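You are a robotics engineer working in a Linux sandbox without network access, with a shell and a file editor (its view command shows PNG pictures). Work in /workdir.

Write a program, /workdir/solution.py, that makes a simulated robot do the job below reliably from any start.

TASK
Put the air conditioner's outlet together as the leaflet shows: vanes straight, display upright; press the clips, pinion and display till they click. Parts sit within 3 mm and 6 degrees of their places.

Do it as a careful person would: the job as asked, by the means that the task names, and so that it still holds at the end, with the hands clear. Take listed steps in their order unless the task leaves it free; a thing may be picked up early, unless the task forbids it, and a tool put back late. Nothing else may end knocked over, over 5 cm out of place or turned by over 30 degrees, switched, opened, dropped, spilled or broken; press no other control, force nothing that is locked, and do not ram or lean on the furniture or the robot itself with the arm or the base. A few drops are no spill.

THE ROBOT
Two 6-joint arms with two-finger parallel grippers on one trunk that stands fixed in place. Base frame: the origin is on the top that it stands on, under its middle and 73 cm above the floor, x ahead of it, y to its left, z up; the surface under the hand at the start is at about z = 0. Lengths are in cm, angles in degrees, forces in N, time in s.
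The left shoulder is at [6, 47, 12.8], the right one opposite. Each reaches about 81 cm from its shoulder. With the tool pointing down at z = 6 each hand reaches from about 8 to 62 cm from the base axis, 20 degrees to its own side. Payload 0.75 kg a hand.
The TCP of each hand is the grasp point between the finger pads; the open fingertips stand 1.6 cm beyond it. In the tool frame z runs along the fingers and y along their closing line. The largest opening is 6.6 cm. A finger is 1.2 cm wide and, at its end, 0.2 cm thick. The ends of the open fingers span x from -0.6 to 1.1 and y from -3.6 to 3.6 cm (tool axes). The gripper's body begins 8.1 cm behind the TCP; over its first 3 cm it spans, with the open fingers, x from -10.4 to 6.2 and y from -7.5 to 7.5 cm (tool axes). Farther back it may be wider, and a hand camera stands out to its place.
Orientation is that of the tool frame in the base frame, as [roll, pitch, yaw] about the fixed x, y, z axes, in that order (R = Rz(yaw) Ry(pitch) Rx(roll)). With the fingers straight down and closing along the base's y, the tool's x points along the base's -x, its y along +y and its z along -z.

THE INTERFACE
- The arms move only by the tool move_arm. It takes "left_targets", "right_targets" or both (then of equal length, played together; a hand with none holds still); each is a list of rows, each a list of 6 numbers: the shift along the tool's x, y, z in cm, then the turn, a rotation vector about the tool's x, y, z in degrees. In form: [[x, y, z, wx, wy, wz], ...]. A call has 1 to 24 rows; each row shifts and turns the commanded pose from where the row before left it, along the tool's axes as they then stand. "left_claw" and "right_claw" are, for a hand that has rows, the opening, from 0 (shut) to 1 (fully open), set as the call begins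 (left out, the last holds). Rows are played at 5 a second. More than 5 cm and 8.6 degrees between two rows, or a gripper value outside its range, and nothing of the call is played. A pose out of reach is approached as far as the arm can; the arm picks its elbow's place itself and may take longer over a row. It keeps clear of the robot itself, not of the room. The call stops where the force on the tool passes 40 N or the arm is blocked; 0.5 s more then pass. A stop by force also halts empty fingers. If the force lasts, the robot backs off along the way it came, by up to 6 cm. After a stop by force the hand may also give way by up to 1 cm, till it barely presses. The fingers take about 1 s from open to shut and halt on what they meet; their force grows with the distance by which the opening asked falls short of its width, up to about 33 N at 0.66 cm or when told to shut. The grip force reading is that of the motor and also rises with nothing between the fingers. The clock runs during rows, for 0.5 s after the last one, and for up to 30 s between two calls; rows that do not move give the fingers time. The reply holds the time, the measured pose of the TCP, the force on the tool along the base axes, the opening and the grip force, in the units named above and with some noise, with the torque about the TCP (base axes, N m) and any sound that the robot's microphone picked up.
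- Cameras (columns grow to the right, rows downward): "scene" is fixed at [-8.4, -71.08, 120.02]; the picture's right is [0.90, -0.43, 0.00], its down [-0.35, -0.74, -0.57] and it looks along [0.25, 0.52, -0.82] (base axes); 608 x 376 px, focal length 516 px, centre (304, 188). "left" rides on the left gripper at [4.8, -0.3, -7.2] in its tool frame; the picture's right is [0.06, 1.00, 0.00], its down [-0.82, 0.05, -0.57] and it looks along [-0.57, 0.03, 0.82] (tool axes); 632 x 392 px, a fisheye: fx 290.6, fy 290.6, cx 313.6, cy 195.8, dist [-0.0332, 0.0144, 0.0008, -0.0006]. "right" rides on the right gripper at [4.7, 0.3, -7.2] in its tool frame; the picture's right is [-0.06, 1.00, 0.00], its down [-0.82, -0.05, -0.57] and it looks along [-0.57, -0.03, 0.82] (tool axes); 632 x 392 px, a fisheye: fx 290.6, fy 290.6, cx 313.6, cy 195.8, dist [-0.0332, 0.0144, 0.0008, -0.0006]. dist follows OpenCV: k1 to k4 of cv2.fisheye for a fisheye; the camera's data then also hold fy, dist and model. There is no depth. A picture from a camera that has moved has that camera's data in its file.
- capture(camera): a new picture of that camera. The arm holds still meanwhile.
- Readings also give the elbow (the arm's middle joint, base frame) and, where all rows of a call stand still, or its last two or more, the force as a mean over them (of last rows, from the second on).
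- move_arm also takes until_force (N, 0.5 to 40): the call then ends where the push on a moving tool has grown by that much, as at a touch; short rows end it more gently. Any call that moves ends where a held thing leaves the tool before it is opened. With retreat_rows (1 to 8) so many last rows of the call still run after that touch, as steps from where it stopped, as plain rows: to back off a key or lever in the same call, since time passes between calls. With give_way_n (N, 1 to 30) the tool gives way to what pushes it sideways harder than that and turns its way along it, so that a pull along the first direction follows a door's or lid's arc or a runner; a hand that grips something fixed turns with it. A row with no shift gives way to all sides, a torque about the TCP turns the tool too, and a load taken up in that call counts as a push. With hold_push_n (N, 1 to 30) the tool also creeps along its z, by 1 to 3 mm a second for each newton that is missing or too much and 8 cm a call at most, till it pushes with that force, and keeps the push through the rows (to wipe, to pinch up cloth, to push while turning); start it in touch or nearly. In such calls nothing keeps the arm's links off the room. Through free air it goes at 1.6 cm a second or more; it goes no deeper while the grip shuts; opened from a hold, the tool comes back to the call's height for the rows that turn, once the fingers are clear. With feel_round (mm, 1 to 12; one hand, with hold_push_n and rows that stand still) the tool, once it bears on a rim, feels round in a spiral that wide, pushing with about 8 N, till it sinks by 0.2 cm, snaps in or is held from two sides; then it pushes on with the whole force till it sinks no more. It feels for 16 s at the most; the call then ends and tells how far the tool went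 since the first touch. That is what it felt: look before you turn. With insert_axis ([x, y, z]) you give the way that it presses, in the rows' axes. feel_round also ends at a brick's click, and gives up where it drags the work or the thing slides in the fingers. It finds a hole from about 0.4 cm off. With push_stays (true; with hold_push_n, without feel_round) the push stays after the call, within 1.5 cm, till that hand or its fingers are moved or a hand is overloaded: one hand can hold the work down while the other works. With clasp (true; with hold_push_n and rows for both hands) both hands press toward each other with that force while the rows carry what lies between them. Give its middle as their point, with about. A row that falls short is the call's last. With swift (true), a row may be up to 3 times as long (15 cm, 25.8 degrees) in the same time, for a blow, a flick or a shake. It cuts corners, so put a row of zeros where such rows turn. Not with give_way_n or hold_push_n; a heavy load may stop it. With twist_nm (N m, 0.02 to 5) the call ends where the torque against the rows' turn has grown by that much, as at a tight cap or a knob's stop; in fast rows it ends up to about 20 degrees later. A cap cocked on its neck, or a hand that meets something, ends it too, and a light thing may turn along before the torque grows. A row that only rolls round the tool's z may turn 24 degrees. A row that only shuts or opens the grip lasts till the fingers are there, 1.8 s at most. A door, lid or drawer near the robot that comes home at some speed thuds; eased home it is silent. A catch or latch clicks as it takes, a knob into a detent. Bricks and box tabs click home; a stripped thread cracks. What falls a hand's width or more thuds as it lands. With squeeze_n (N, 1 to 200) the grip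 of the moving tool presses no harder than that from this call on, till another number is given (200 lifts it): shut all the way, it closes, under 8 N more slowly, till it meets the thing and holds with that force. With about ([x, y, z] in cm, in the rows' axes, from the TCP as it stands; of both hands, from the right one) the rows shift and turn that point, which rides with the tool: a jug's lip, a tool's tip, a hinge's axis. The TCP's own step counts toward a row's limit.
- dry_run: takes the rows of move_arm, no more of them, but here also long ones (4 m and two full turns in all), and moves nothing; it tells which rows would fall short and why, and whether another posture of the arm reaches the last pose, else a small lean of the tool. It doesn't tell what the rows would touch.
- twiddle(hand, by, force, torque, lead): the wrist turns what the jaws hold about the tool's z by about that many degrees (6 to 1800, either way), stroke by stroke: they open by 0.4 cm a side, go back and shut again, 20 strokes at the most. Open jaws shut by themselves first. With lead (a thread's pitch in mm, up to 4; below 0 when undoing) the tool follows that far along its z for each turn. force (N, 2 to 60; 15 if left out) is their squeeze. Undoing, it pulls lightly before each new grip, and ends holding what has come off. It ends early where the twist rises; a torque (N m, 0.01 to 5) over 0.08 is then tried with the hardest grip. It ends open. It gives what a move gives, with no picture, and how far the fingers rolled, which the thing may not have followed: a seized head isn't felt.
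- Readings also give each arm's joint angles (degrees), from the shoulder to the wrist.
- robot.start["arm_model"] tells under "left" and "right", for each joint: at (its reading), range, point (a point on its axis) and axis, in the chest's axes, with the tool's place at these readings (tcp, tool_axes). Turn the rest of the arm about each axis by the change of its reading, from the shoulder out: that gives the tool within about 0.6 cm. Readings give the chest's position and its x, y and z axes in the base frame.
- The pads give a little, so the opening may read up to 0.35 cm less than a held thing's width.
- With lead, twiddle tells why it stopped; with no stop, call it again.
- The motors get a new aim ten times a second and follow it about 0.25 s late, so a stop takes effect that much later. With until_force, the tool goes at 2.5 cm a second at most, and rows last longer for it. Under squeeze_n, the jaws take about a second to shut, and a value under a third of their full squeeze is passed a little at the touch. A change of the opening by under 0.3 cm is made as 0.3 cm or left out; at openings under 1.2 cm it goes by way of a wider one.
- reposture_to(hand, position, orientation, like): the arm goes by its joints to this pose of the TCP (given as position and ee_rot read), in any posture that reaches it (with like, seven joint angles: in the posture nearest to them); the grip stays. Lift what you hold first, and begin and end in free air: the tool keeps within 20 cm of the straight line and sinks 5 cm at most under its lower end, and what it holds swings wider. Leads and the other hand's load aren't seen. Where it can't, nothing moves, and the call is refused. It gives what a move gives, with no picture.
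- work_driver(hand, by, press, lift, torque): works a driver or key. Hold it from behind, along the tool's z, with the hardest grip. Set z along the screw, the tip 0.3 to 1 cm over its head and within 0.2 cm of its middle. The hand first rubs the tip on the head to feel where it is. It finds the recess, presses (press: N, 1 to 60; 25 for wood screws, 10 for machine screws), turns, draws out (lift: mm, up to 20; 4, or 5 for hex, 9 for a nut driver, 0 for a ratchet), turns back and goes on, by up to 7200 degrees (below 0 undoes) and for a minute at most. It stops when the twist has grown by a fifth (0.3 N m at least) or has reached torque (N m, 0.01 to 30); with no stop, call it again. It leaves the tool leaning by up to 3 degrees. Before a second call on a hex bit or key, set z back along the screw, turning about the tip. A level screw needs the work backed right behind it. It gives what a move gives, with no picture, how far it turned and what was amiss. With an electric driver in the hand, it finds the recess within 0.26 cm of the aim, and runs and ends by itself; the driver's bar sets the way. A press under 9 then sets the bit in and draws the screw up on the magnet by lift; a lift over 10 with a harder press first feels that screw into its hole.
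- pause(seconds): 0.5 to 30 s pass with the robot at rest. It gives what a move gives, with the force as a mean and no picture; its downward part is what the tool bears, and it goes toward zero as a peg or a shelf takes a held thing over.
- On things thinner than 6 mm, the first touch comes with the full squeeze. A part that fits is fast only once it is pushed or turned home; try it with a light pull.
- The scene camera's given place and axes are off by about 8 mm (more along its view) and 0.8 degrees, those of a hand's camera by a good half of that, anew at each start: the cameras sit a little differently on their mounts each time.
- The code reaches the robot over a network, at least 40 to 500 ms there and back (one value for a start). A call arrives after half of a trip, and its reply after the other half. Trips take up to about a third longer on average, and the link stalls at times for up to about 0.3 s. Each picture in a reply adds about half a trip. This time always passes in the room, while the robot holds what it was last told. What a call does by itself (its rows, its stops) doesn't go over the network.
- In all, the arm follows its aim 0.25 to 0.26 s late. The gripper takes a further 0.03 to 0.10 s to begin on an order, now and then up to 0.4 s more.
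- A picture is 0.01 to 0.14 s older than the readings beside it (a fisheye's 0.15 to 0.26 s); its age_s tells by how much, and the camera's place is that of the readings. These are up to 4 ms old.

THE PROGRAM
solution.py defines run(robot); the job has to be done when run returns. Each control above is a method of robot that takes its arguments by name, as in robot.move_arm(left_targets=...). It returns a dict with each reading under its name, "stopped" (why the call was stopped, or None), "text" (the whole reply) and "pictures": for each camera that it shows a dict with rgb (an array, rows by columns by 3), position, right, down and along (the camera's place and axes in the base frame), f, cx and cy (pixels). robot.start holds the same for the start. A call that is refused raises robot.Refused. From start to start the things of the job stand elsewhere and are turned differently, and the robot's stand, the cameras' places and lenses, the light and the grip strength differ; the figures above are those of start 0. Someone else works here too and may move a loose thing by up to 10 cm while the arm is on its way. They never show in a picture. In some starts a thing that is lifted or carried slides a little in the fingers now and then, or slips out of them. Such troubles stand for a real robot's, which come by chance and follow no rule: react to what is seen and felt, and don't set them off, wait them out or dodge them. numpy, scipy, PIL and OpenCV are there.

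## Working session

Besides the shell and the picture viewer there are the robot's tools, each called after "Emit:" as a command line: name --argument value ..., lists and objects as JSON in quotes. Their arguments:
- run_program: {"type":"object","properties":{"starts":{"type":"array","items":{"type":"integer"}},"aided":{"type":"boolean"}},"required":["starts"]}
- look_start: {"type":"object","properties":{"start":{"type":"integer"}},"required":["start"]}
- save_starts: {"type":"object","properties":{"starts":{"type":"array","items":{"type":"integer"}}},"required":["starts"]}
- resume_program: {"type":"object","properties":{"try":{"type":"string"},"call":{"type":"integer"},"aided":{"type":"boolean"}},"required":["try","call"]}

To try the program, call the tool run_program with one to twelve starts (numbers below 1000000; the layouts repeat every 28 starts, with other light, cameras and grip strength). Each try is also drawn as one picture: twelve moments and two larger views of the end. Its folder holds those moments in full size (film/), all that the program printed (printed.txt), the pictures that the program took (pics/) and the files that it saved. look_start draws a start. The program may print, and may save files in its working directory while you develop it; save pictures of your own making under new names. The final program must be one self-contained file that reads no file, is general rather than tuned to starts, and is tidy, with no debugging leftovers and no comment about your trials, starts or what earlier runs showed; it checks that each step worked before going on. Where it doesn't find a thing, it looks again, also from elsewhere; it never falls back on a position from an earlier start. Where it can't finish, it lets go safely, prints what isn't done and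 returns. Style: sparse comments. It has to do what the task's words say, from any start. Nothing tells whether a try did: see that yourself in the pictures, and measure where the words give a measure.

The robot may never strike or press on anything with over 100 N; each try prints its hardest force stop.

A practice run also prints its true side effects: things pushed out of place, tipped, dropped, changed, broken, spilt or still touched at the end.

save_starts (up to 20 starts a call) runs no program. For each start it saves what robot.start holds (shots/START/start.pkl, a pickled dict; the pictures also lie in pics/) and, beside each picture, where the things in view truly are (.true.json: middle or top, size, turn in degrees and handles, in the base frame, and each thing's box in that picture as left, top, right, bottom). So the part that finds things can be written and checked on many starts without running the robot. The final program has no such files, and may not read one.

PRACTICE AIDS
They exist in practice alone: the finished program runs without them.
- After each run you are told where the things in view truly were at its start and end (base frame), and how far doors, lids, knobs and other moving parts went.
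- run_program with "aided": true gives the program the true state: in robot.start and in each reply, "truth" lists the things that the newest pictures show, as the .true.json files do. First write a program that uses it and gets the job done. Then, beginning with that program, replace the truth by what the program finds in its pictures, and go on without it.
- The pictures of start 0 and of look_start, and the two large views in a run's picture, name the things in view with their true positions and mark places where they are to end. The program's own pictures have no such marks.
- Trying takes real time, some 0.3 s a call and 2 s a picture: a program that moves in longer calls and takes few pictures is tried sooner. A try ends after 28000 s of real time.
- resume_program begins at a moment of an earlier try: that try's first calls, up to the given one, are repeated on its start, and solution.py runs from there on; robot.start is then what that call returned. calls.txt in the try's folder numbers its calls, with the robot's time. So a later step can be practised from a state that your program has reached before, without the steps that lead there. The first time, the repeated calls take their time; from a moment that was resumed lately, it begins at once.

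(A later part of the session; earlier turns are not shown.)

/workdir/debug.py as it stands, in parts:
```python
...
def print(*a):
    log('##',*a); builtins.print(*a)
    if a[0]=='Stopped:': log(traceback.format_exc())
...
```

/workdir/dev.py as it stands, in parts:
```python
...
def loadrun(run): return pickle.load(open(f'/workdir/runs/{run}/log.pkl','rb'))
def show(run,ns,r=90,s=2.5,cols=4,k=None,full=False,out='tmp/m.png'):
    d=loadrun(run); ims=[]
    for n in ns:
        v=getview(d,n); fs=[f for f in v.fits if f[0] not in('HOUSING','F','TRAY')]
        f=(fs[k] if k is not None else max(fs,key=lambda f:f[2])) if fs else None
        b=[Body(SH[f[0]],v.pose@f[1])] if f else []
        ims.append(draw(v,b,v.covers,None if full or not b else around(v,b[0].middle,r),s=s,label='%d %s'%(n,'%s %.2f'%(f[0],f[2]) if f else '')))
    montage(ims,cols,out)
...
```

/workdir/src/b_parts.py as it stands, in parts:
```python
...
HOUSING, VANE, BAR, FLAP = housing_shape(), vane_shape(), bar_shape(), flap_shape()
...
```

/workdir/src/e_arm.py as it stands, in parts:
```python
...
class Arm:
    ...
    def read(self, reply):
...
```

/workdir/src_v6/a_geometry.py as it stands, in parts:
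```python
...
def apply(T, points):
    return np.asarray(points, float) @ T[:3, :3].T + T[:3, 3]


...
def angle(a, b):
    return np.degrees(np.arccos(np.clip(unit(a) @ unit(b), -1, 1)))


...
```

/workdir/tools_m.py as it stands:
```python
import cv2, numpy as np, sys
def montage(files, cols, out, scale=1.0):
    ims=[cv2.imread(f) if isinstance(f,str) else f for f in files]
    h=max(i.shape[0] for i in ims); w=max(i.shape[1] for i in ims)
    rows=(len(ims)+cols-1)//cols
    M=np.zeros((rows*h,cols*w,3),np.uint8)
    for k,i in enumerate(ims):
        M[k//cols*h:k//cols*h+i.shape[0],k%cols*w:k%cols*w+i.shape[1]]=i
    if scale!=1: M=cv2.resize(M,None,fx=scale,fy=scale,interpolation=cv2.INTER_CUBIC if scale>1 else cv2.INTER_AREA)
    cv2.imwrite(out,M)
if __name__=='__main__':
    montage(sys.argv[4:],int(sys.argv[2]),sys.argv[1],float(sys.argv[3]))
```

```bash
cd /workdir && export OMP_NUM_THREADS=1 OPENBLAS_NUM_THREADS=1 && python3 -c "
exec(open('dev.py').read())
d=loadrun('030_start82')
for l in d['views'][:58]:
    for f in l['fits']:
        if f[0]=='BAR' and f[2]>.7: print(l['n'],round(f[2],2),apply(l['pose']@f[1],BAR.centre).round(1),round(angle((l['pose']@f[1])[:3,2],Z)),end='; ')
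show('030_start82',[57,59,60],r=150,s=1.6,cols=3)
"
```

```text
26 0.85 [ 46.6 -36.1   1.7] 9; 27 0.96 [ 47.4 -35.7   1.1] 3; 27 0.96 [ 47.4 -35.6   1.1] 1; 28 0.94 [ 47.6 -35.3   0.5] 4; 28 0.87 [ 47.6 -35.3   0.6] 4; 29 0.73 [ 37.5 -37.4   0.3] 101; 29 0.96 [ 46.8 -35.2   1.9] 9; 29 0.97 [ 46.8 -35.4   2. ] 9; 29 0.76 [ 47.5 -35.1   1.3] 102; 31 0.92 [ 47.7 -35.3   1.4] 3; 31 0.93 [ 47.7 -35.3   1.3] 1; 32 0.86 [21.7 -1.1  2.2] 93; 33 0.77 [ 36.7 -37.5   0.7] 102; 34 0.82 [ 46.3 -35.8   2.2] 2; 34 0.85 [ 46.4 -35.9   2.2] 2; 38 0.73 [ 36.5 -37.2   1.3] 90; 39 0.93 [ 47.7 -35.4   1.3] 3; 39 0.95 [ 47.7 -35.4   1.2] 0; 42 0.84 [ 36.2 -37.6   1.2] 91; 50 0.9 [ 47.7 -35.3   1.3] 3; 50 0.88 [ 47.7 -35.3   1.3] 1; 53 0.73 [ 46.4 -35.8   2.1] 8; 53 0.91 [ 46.5 -35.8   2.1] 6; 57 0.84 [21.7 -1.2  2.1] 90; 
```

View /workdir/tmp/m.png

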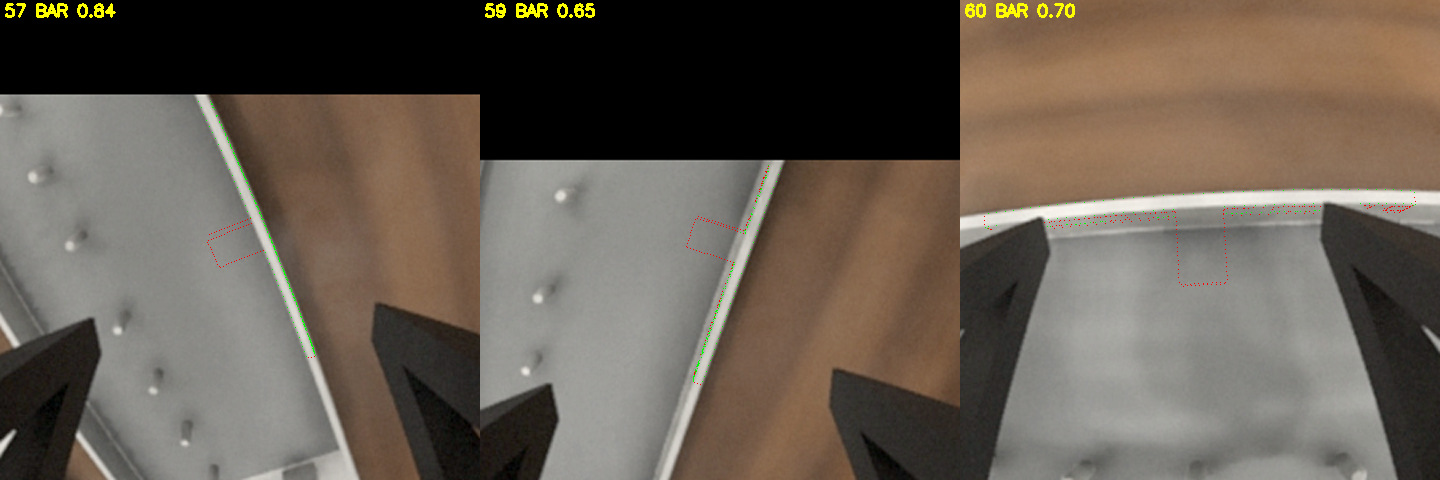

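```bash
cd /workdir && ls && wc -l src/*.py && cat build.py ed.py dev.py debug.py
```

```text
build.py
debug.py
dev.py
ed.py
kin.py
lib0.py
pics
runs
shots
slips.py
solution.py
src
src_v1
src_v2
src_v3
src_v4
src_v5
src_v6
start0
tmp
tools_m.py
   262 src/a_geometry.py
   194 src/b_parts.py
   224 src/c_vision.py
   223 src/d_find.py
   284 src/e_arm.py
   232 src/f_bench.py
   147 src/g_scout.py
   127 src/h_plan.py
   196 src/i_hands.py
   136 src/j_job.py
  2025 total
import glob,sys
src=''.join(open(f).read() for f in sorted(glob.glob('/workdir/src/[a-y]_*.py')))
for extra in sys.argv[1:]: src+='\n\n'+open(extra).read()
open('/workdir/solution.py','w').write(src)
def sub(f,a,b):
    f='/workdir/'+(f if '.' in f else __import__('glob').glob('src/'+f+'_*.py',root_dir='/workdir')[0]); s=open(f).read(); assert s.count(a)==1,(f,s.count(a),a); open(f,'w').write(s.replace(a,b))
def between(f,a,b,new):
    f='/workdir/'+(f if '.' in f else __import__('glob').glob('src/'+f+'_*.py',root_dir='/workdir')[0]); s=open(f).read(); assert s.count(a)==1,(f,s.count(a),a); i=s.index(a); j=s.index(b,i+1) if b else len(s); open(f,'w').write(s[:i]+new+s[j:])
import glob,pickle,sys,json,os,time
sys.path.insert(0,"/workdir")
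for _f in sorted(glob.glob('/workdir/src/[a-y]_*.py')): exec(compile(open(_f).read(),_f,'exec'))
from tools_m import montage
np.set_printoptions(suppress=True,precision=2,linewidth=170)
def draw(view,bodies,others=(),box_=None,s=2,g=.7,label='',col=True):
    im=(255*(view.rgb[:,:,::-1]/255.)**g).astype(np.uint8)
    x0,y0,x1,y1=box_ or (0,0,im.shape[1],im.shape[0])
    im=cv2.copyMakeBorder(im,200,200,200,200,0)[y0+200:y1+200,x0+200:x1+200]
    im=cv2.resize(im,None,fx=s,fy=s,interpolation=cv2.INTER_CUBIC)
    if bodies:
        o=Outline(view,bodies,others,limit=9999)
        if len(o):
            off,q=o.candidates(2); ok=((q>.25)&(abs(off)<1.2)).any(1)
            for p,k in zip(o.pixels,ok):
                u=((p-(x0,y0)+.5)*s-.5).round().astype(int)
                if 0<=u[0]<im.shape[1]-1 and 0<=u[1]<im.shape[0]-1: im[u[1]:u[1]+1+(s>2.5),u[0]:u[0]+1+(s>2.5)]=(0,255,0) if k else (0,0,255)
    cv2.putText(im,str(label),(4,16),0,.55,(0,255,255),2)
    return im
def around(view,P,r):
    u=view.project(P).round().astype(int); u=np.clip(u,0,view.size); return (u[0]-r,u[1]-r,u[0]+r,u[1]+r)
def reading(r,h):
    T=move(r[h+'_position']); T[:3,:3]=Rotation.from_euler('xyz',r[h+'_ee_rot'],degrees=True).as_matrix(); return T
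def bundle(make,par,free,items,rounds=(4,3,2.5,2.5),sig=.15,verbose=True,spacing=.12):
    """items: dicts view, poses (list), others, cov (prior on each item's common motion), about. Refines par & poses."""
    par=dict(par); p0=np.array([par[k] for k in free]); n=len(free)
    for it in items: it.setdefault('v',np.zeros(6))
    for span in rounds:
        S=Shape(make(par),spacing); dP=[]
        for k in free:
            q=dict(par); q[k]+=1e-3; dP.append((Shape(make(q),spacing,S.counts).points-S.points)/1e-3)
        dP=np.array(dP); data=[]
        for it in items:
            bs=[Body(S,T) for T in it['poses']]; o=Outline(it['view'],bs,it.get('others',()))
            if len(o)<20: data.append(None); continue
            J=o.sensitivity(it['about']); Rs=np.array([T[:3,:3] for T in it['poses']])[o.owner]
            Jp=np.einsum('ni,nij,knj->nk',J[:,:3],Rs,dP[:,o.index]); data.append((o,o.candidates(span),J,Jp))
        x=np.zeros(n+6*len(items)); cur=np.array([par[k] for k in free])
        for sg in np.linspace(span*.6,span*.3,5):
            H=np.zeros((len(x),len(x))); b=np.zeros(len(x)); H[:n,:n]=np.eye(n)/sig**2; b[:n]=-(cur+x[:n]-p0)/sig**2
            for i,(it,d) in enumerate(zip(items,data)):
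                sl=np.r_[n+6*i:n+6*i+6]; pr=np.linalg.inv(it['cov']); H[np.ix_(sl,sl)]+=pr; b[sl]-=pr@(it['v']+x[sl])
                if d is None: continue
                o,f,J,Jp=d; idx=np.r_[:n,sl]; A=np.hstack([Jp,J]); m,w=o.match(f,A@x[idx],sg); w=w*.4
                H[np.ix_(idx,idx)]+=(A.T*w)@A; b[idx]+=A.T@(w*m)
            x+=np.linalg.solve(H,b)
        for k,d in zip(free,x): par[k]+=d
        for i,it in enumerate(items):
            v=x[n+6*i:n+6*i+6]; D=nudge(v,it['about']); it['poses']=[D@T for T in it['poses']]; it['v']=it['v']+v
    sd=np.sqrt(np.diag(np.linalg.inv(H)))[:n]
    S=Shape(make(par),spacing)
    if verbose:
        print(' '.join('%s=%.3f(%d)'%(k,par[k],1000*e) for k,e in zip(free,sd)))
        print('support',np.array([Outline(it['view'],[Body(S,T) for T in it['poses']],it.get('others',())).support() for it in items]))
    return par,S
def bundle2(make,par,free,groups,rounds=(4,3,2.5,2.5),sig=.15,spacing=.12):
    """groups: dict(views=[(view,arg)], pose, cov, about); make(par,arg) -> solids."""
    par=dict(par); p0=np.array([par[k] for k in free]); n=len(free)
    for g in groups: g.setdefault('v',np.zeros(6))
    for span in rounds:
        cache={}; data=[]
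        for i,g in enumerate(groups):
            for v,arg in g['views']:
                if arg not in cache:
                    S=Shape(make(par,arg),spacing); cache[arg]=S,np.array([(Shape(make({**par,k:par[k]+1e-3},arg),spacing,S.counts).points-S.points)/1e-3 for k in free])
                S,dP=cache[arg]; o=Outline(v,[Body(S,g['pose'])],g.get('others',()))
                if 'keep' in g:
                    k=g['keep'](S.points[o.index])
                    for a in ('points','normals','pixels','contrast','strength','owner','index','weight'): setattr(o,a,getattr(o,a)[k])
                if len(o)<20: continue
                J=o.sensitivity(g['about']); data.append((i,o,o.candidates(span),np.hstack([np.einsum('ni,ij,knj->nk',J[:,:3],g['pose'][:3,:3],dP[:,o.index]),J])))
        x=np.zeros(n+6*len(groups)); cur=np.array([par[k] for k in free])
        for sg in np.linspace(span*.6,span*.3,5):
            H=np.zeros((len(x),len(x))); b=np.zeros(len(x)); H[:n,:n]=np.eye(n)/sig**2; b[:n]=-(cur+x[:n]-p0)/sig**2
            for i,g in enumerate(groups):
                sl=np.r_[n+6*i:n+6*i+6]; pr=np.linalg.inv(g['cov']); H[np.ix_(sl,sl)]+=pr; b[sl]-=pr@(g['v']+x[sl])
            for i,o,f,A in data:
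                idx=np.r_[:n,n+6*i:n+6*i+6]; m,w=o.match(f,A@x[idx],sg); w=w*.4
                H[np.ix_(idx,idx)]+=(A.T*w)@A; b[idx]+=A.T@(w*m)
            x+=np.linalg.solve(H,b)
        for k,d in zip(free,x): par[k]+=d
        for i,g in enumerate(groups):
            v=x[n+6*i:n+6*i+6]; g['pose']=nudge(v,g['about'])@g['pose']; g['v']=g['v']+v
    sd=np.sqrt(np.diag(np.linalg.inv(H)))[:n]
    print(' '.join('%s=%.3f(%d)'%(k,par[k],1000*e) for k,e in zip(free,sd)))
    print('support',np.array([o.support() for i,o,f,A in data]))
    return par
def load_views(run):
    d=pickle.load(open(f'/workdir/runs/{run}/log.pkl','rb')); out=[]
    for l in d['views']:
        if run<'017' and 0: l['pose']=move(0,0,.3)@l['pose']; l['tool']=move(0,0,.3)@l['tool']
        v=View(dict(l['pic'],rgb=cv2.imdecode(l['pic']['rgb'],1)),l['pose']); v.covers=hand(l['tool'],l['width'])[:1]; v.side=l['side']; v.tool=l['tool']; v.tag=l['tag']; out.append(v)
    return d['H'],out
def truth(start):
    out={}
    for c in ('scene','left','right'):
        for t in json.load(open(f'/workdir/shots/{start%28}/pics/000_{c}.true.json'))['things']: out[t['name'],tuple(t['centre'])]=t
    return list(out.values())
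def tri(*obs):
    A=np.zeros((3,3)); b=np.zeros(3)
    for v,p in obs:
        d=v.rays(np.array(p,float)); M=np.eye(3)-np.outer(d,d); A+=M; b+=M@v.eye
    return np.linalg.solve(A,b)
def scene(start):
    return View(pickle.load(open(f'/workdir/shots/{start}/start.pkl','rb'))['pictures']['scene'])
def plot(series,w=460,h=300,title=''):
    im=np.full((h,w,3),255,np.uint8); al=np.concatenate([np.ravel(s) for s in series]); lo,hi=al.min(),al.max()+1e-9
    step=10**np.floor(np.log10(hi-lo)-.3)
    for t in np.arange(np.ceil(lo/step),hi/step)*step:
        y=int(h-10-(t-lo)/(hi-lo)*(h-30)); cv2.line(im,(0,y),(w,y),(225,225,225)); cv2.putText(im,'%g'%round(t,4),(0,y),0,.35,(90,90,90))
    for s,c in zip(series,[(0,0,0),(0,0,220),(220,0,0),(0,150,0),(200,0,200),(0,150,200)]):
        p=np.c_[np.linspace(35,w-5,len(s)),h-10-(np.array(s)-lo)/(hi-lo)*(h-30)].astype(int); cv2.polylines(im,[p],False,c,1,cv2.LINE_AA)
        for u in p: cv2.circle(im,tuple(u),2,c,-1)
    cv2.putText(im,title,(60,14),0,.5,(0,0,0)); return im
SH=dict(HOUSING=HOUSING,VANE=VANE,BAR=BAR,FLAP=FLAP,CLIP=CLIP,MOTOR=MOTOR,PINION=PINION,DISPLAY=DISPLAY,FULL_TRAY=TRAY,BAR_REST=BAR_REST,TRAY=TRAY)
def getview(d,n):
    l=d['views'][n]; v=View(dict(l['pic'],rgb=cv2.imdecode(l['pic']['rgb'],1)),l['pose']); v.covers=hand(l['tool'],l['width'])[:1]; v.side=l['side']; v.tool=l['tool']; v.fits=l['fits']; return v
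def loadrun(run): return pickle.load(open(f'/workdir/runs/{run}/log.pkl','rb'))
def show(run,ns,r=90,s=2.5,cols=4,k=None,full=False,out='tmp/m.png'):
    d=loadrun(run); ims=[]
    for n in ns:
        v=getview(d,n); fs=[f for f in v.fits if f[0] not in('HOUSING','F','TRAY')]
        f=(fs[k] if k is not None else max(fs,key=lambda f:f[2])) if fs else None
        b=[Body(SH[f[0]],v.pose@f[1])] if f else []
        ims.append(draw(v,b,v.covers,None if full or not b else around(v,b[0].middle,r),s=s,label='%d %s'%(n,'%s %.2f'%(f[0],f[2]) if f else '')))
    montage(ims,cols,out)
class Fake:
    def __init__(s,st): s.start=pickle.load(open(f'/workdir/shots/{st%28}/start.pkl','rb'))
    def dry_run(s,**k): return dict(text='')
def bench(run,n=None):
    """The state of a run at its picture n (or at its end)."""
    d=loadrun(run); b=Fitter(Fake(int(run.split('start')[1]))); b.housing=Body(HOUSING,d['H']); b.leaflet.pose=d['leaflet']
    for p,T in zip(b.parts,[T for _,T in d['parts']] if n is None else d['views'][n]['parts']): p.pose=T
    b.fixtures+=[Body(SH[k],T) for k,T in d['fixtures'][3:] if k=='BAR_REST']; b.flap_rest.pose=next((T for k,T in d['fixtures'][3:] if k not in SH),b.flap_rest.pose); b.tray.pose=next((T for k,T in d['fixtures'] if k=='TRAY'),AWAY)
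    for a in b.arms:
        a.tints=[d['tints'][a.side]]
        l=[l for l in d['views'][:None if n is None else n+1] if l['side']==a.side][-1]; a.q=a.solve(l['tool']); a.pose=a.predict(a.q); a.width=l['width']; a.mount=inv(l['tool'])@l['pose']
    return b,d
import pickle,time,traceback,os,sys,builtins
np.set_printoptions(suppress=True,precision=2,linewidth=200)
NAMES={id(globals()[n]):n for n in 'HOUSING VANE BAR FLAP CLIP MOTOR PINION DISPLAY BAR_REST TRAY'.split()}
DBG=dict(n=-1,calls=0,views=[],bench=None,log=open('log.txt','w'),t=0,steps=[])
def log(*a): DBG['log'].write(' '.join(str(x) for x in a)+'\n'); DBG['log'].flush()
def print(*a):
    log('##',*a); builtins.print(*a)
    if a[0]=='Stopped:': log(traceback.format_exc())
def lean_of(T): return round(float(np.degrees(np.arctan2(-T[2, 0], -T[2, 2])))), round(float(np.degrees(np.arcsin(np.clip(abs(T[2, 1]), 0, 1)))))
def _cap(self,f=Arm.capture):
    v=f(self); DBG['n']+=1; DBG['calls']+=1; v.number=DBG['n']; v.side=self.side; v.width=self.width; v.fits=[]
    DBG['views'].append(dict(n=v.number,call=DBG['calls'],side=v.side,width=v.width,view=v,fits=v.fits,tag='',pic=dict(rgb=cv2.imencode('.jpg',v.rgb,[1,97,cv2.IMWRITE_JPEG_SAMPLING_FACTOR,cv2.IMWRITE_JPEG_SAMPLING_FACTOR_444])[1],f=v.focal[0],fy=v.focal[1],cx=v.centre[0],cy=v.centre[1],dist=v.dist,model='fisheye')))
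    for l in DBG['views'][:-1]: _close(l)
    return v
def _close(l):
    if 'view' in l:
        v=l.pop('view'); l['pose']=v.pose; l['tool']=v.pose@inv(getattr(DBG['bench'],v.side).mount); b=DBG['bench']
        l['parts']=[p.pose for p in b.parts]
Arm.capture=_cap
def _init(self,robot,f=Bench.__init__): DBG['bench']=self; f(self,robot)
Bench.__init__=_init
def fit(view,bodies,about,cov,*a,f=fit,**k):
    r=f(view,bodies,about,cov,*a,**k); n=NAMES.get(id(bodies[0].shape),'F')
    view.fits.append((n,inv(view.pose)@r[0]@bodies[0].pose,r[1])); return r
def _look(self,arm,f=Bench.look):
    before=arm.predict(arm.q); v=f(self,arm)
    if v.fits:
        n,T,s=v.fits[0]; p=apply(arm.pose,PAD)
        log('[%d %s c%d H %.2f d%s]'%(v.number,arm.side[0],DBG['calls'],s,10*gap(before,arm.pose,p)[:3]))
    else: log('[%d %s c%d]'%(v.number,arm.side[0],DBG['calls']))
    return v
Bench.look=_look
def _read(self,reply,f=Arm.read):
    f(self,reply); DBG['calls']+=1; DBG['t']=reply.get('clock',0)
    DBG.setdefault('reads',[]).append((self.side,self.q,getattr(self,'aim',self.q),self.force,self.moment,self.pose,DBG['calls']))
    t=reply.get('text','') if reply is not self.robot.start else ''
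    extra=[l for l in t.split('\n') if l and ('short' in l or not l.startswith(('left','right','chest','clock')))]
    if reply.get('stopped') or (extra and (extra!=DBG.get('extra') or 'heard' in t)): log('   REPLY',self.side,reply.get('stopped'),extra)
    DBG['extra']=extra
Arm.read=_read
def _check(self,shape,pose,*a,f=Finder.check,**k):
    s=f(self,shape,pose,*a,**k)
    if DBG.get('checks'): log('     check',NAMES.get(id(shape)),'%.2f sup %.2f shown %.2f'%(s.merit,self.view.fits[-1][2],s.shown),gap(pose,s.pose,s.middle),s.middle)
    return s
Finder.check=_check
def _track(self,arm,view,part,*a,f=Scout.track,**k):
    DBG['checks']=True; r=f(self,arm,view,part,*a,**k); DBG['checks']=False; return r
Scout.track=_track
def _grip(self,arm,f=Handler.match_grip):
    g=arm.grip; n=len(DBG['views'])
    r=(0,0)
    try: r=f(self,arm); return r
    finally: log('     grip %.2f of'%r[1],' '.join('%.2f'%x[2] for x in DBG['views'][n]['fits'] if x[0]!='HOUSING'),gap(g,arm.grip,PAD),'w %.2f'%arm.width)
Handler.match_grip=_grip
def _shift(self,v,about,free=False,f=Arm.shift):
    p=apply(inv(self.pose),about); r=f(self,v,about,free); v=np.array(v,float); T=DBG.get('goal'); m=None
    if T is not None:
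        m=gap(T,self.pose,apply(T,p)); R=turn(Z,self.bearing(about))[:3,:3]; m[:3]=m[:3]@R*10; v[:3]=v[:3]@R*10
        DBG['steps'].append((DBG.get('steer'),self.side,v,m,self.force,self.push))
        log('        cmd %5.1f %5.1f %5.1f | off %5.1f %5.1f %5.1f  %5.1f %5.1f %5.1f | F %5.1f %5.1f %5.1f b %.1f push %.1f'%(*v[:3],*m,*(self.force@R),self.burden,self.push))
    return r
Arm.shift=_shift
def _steer(self,T,point=PAD,step=.2,gain=.7,push=None,f=Arm.steer):
    DBG['goal']=T; DBG['steer']=DBG.get('steer',0)+1; m=gap(T,self.pose,apply(T,point)); m[:3]=m[:3]@turn(Z,self.bearing(T[:3,3]))[:3,:3]*10
    log('      steer step',step,'push',push,'from',m.round(1)); return f(self,T,point,step,gain,push)
Arm.steer=_steer
def _ft(self,view,f=Scout.follow_tray):
    T=self.tray.pose; r=f(self,view); log('     tray %.2f'%view.fits[-1][2],gap(T,self.tray.pose,self.tray.middle)); return r
Scout.follow_tray=_ft
def _plan(self,part,seat,aside=False,f=Planner.plan):
    s=f(self,part,seat,aside)
    if s is None: log('NO PLAN',seat.name,part.middle); return s
    log('PLAN %s t%.0f c%d %s from %s lean %s w %.2f -> %s lean %s slop %.0f up %.0f %s'%(seat.name,DBG['t'],DBG['calls'],s.arm.side,part.middle.round(1),lean_of(part.pose@s.grasp),s.width,s.end[:3,3].round(1),lean_of(s.end@s.grasp),norm(gap(s.end,s.place.pose)[3:]),angle(s.place.pose[:3,2],Z),'SEAT' if s.final else 'peg' if s.place.guided else ''))
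    return s
Planner.plan=_plan
def _err(self,part,seat,f=Fitter.error):
    r=f(self,part,seat); log('ERROR',seat.name,r); return r
Fitter.error=_err
def _fing(self,opening,*a,f=Arm.set_fingers,**k):
    z=self.pose; f(self,opening,*a,**k); log('     fingers %.2f -> %.2f f %.0f moved'%(opening,self.width,self.reply[self.side+'_gripper_force']),(10*gap(z,self.pose)[:3]).round(1))
Arm.set_fingers=_fing
for _c,_n in ((Handler,'let_go'),(Handler,'insert'),(Handler,'set_down'),(Arm,'press'),(Arm,'feel_round'),(Handler,'shed'),(Handler,'take_stock'),(Fitter,'review'),(Scout,'seek'),(Scout,'find_tray'),(Scout,'inspect'),(Arm,'rise')):
    def _w(self,*a,f=getattr(_c,_n),n=_n,**k): log('   >',n); return f(self,*a,**k)
    setattr(_c,_n,_w)
def dump():
    b=DBG['bench']
    for l in DBG['views']: _close(l)
    pickle.dump(dict(H=b.housing.pose,views=DBG['views'],steps=DBG['steps'],reads=DBG['reads'],tints={a.side:np.median(a.tints,0) for a in b.arms if a.tints},parts=[(p.kind.name,p.pose) for p in b.parts],fixtures=[(NAMES.get(id(f.shape)),f.pose) for f in b.fixtures],leaflet=b.leaflet.pose),open('log.pkl','wb'))
    import resource; print('MB %d cpu %.0f calls %d pics %d clock %.0f'%(resource.getrusage(0).ru_maxrss/1024,time.process_time(),DBG['calls'],len(DBG['views']),DBG['t']))
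def run(robot,f=run):
    try: f(robot)
    except Exception: log(traceback.format_exc()); print(traceback.format_exc()[-250:])
    finally: dump()

def _allowed(self,arm,path,f=Bench.allowed):
    r=f(self,arm,path)
    if not r: log('     not allowed',arm.side,arm.predict(path[-1])[:3,3].round(1))
    return r
Bench.allowed=_allowed
```

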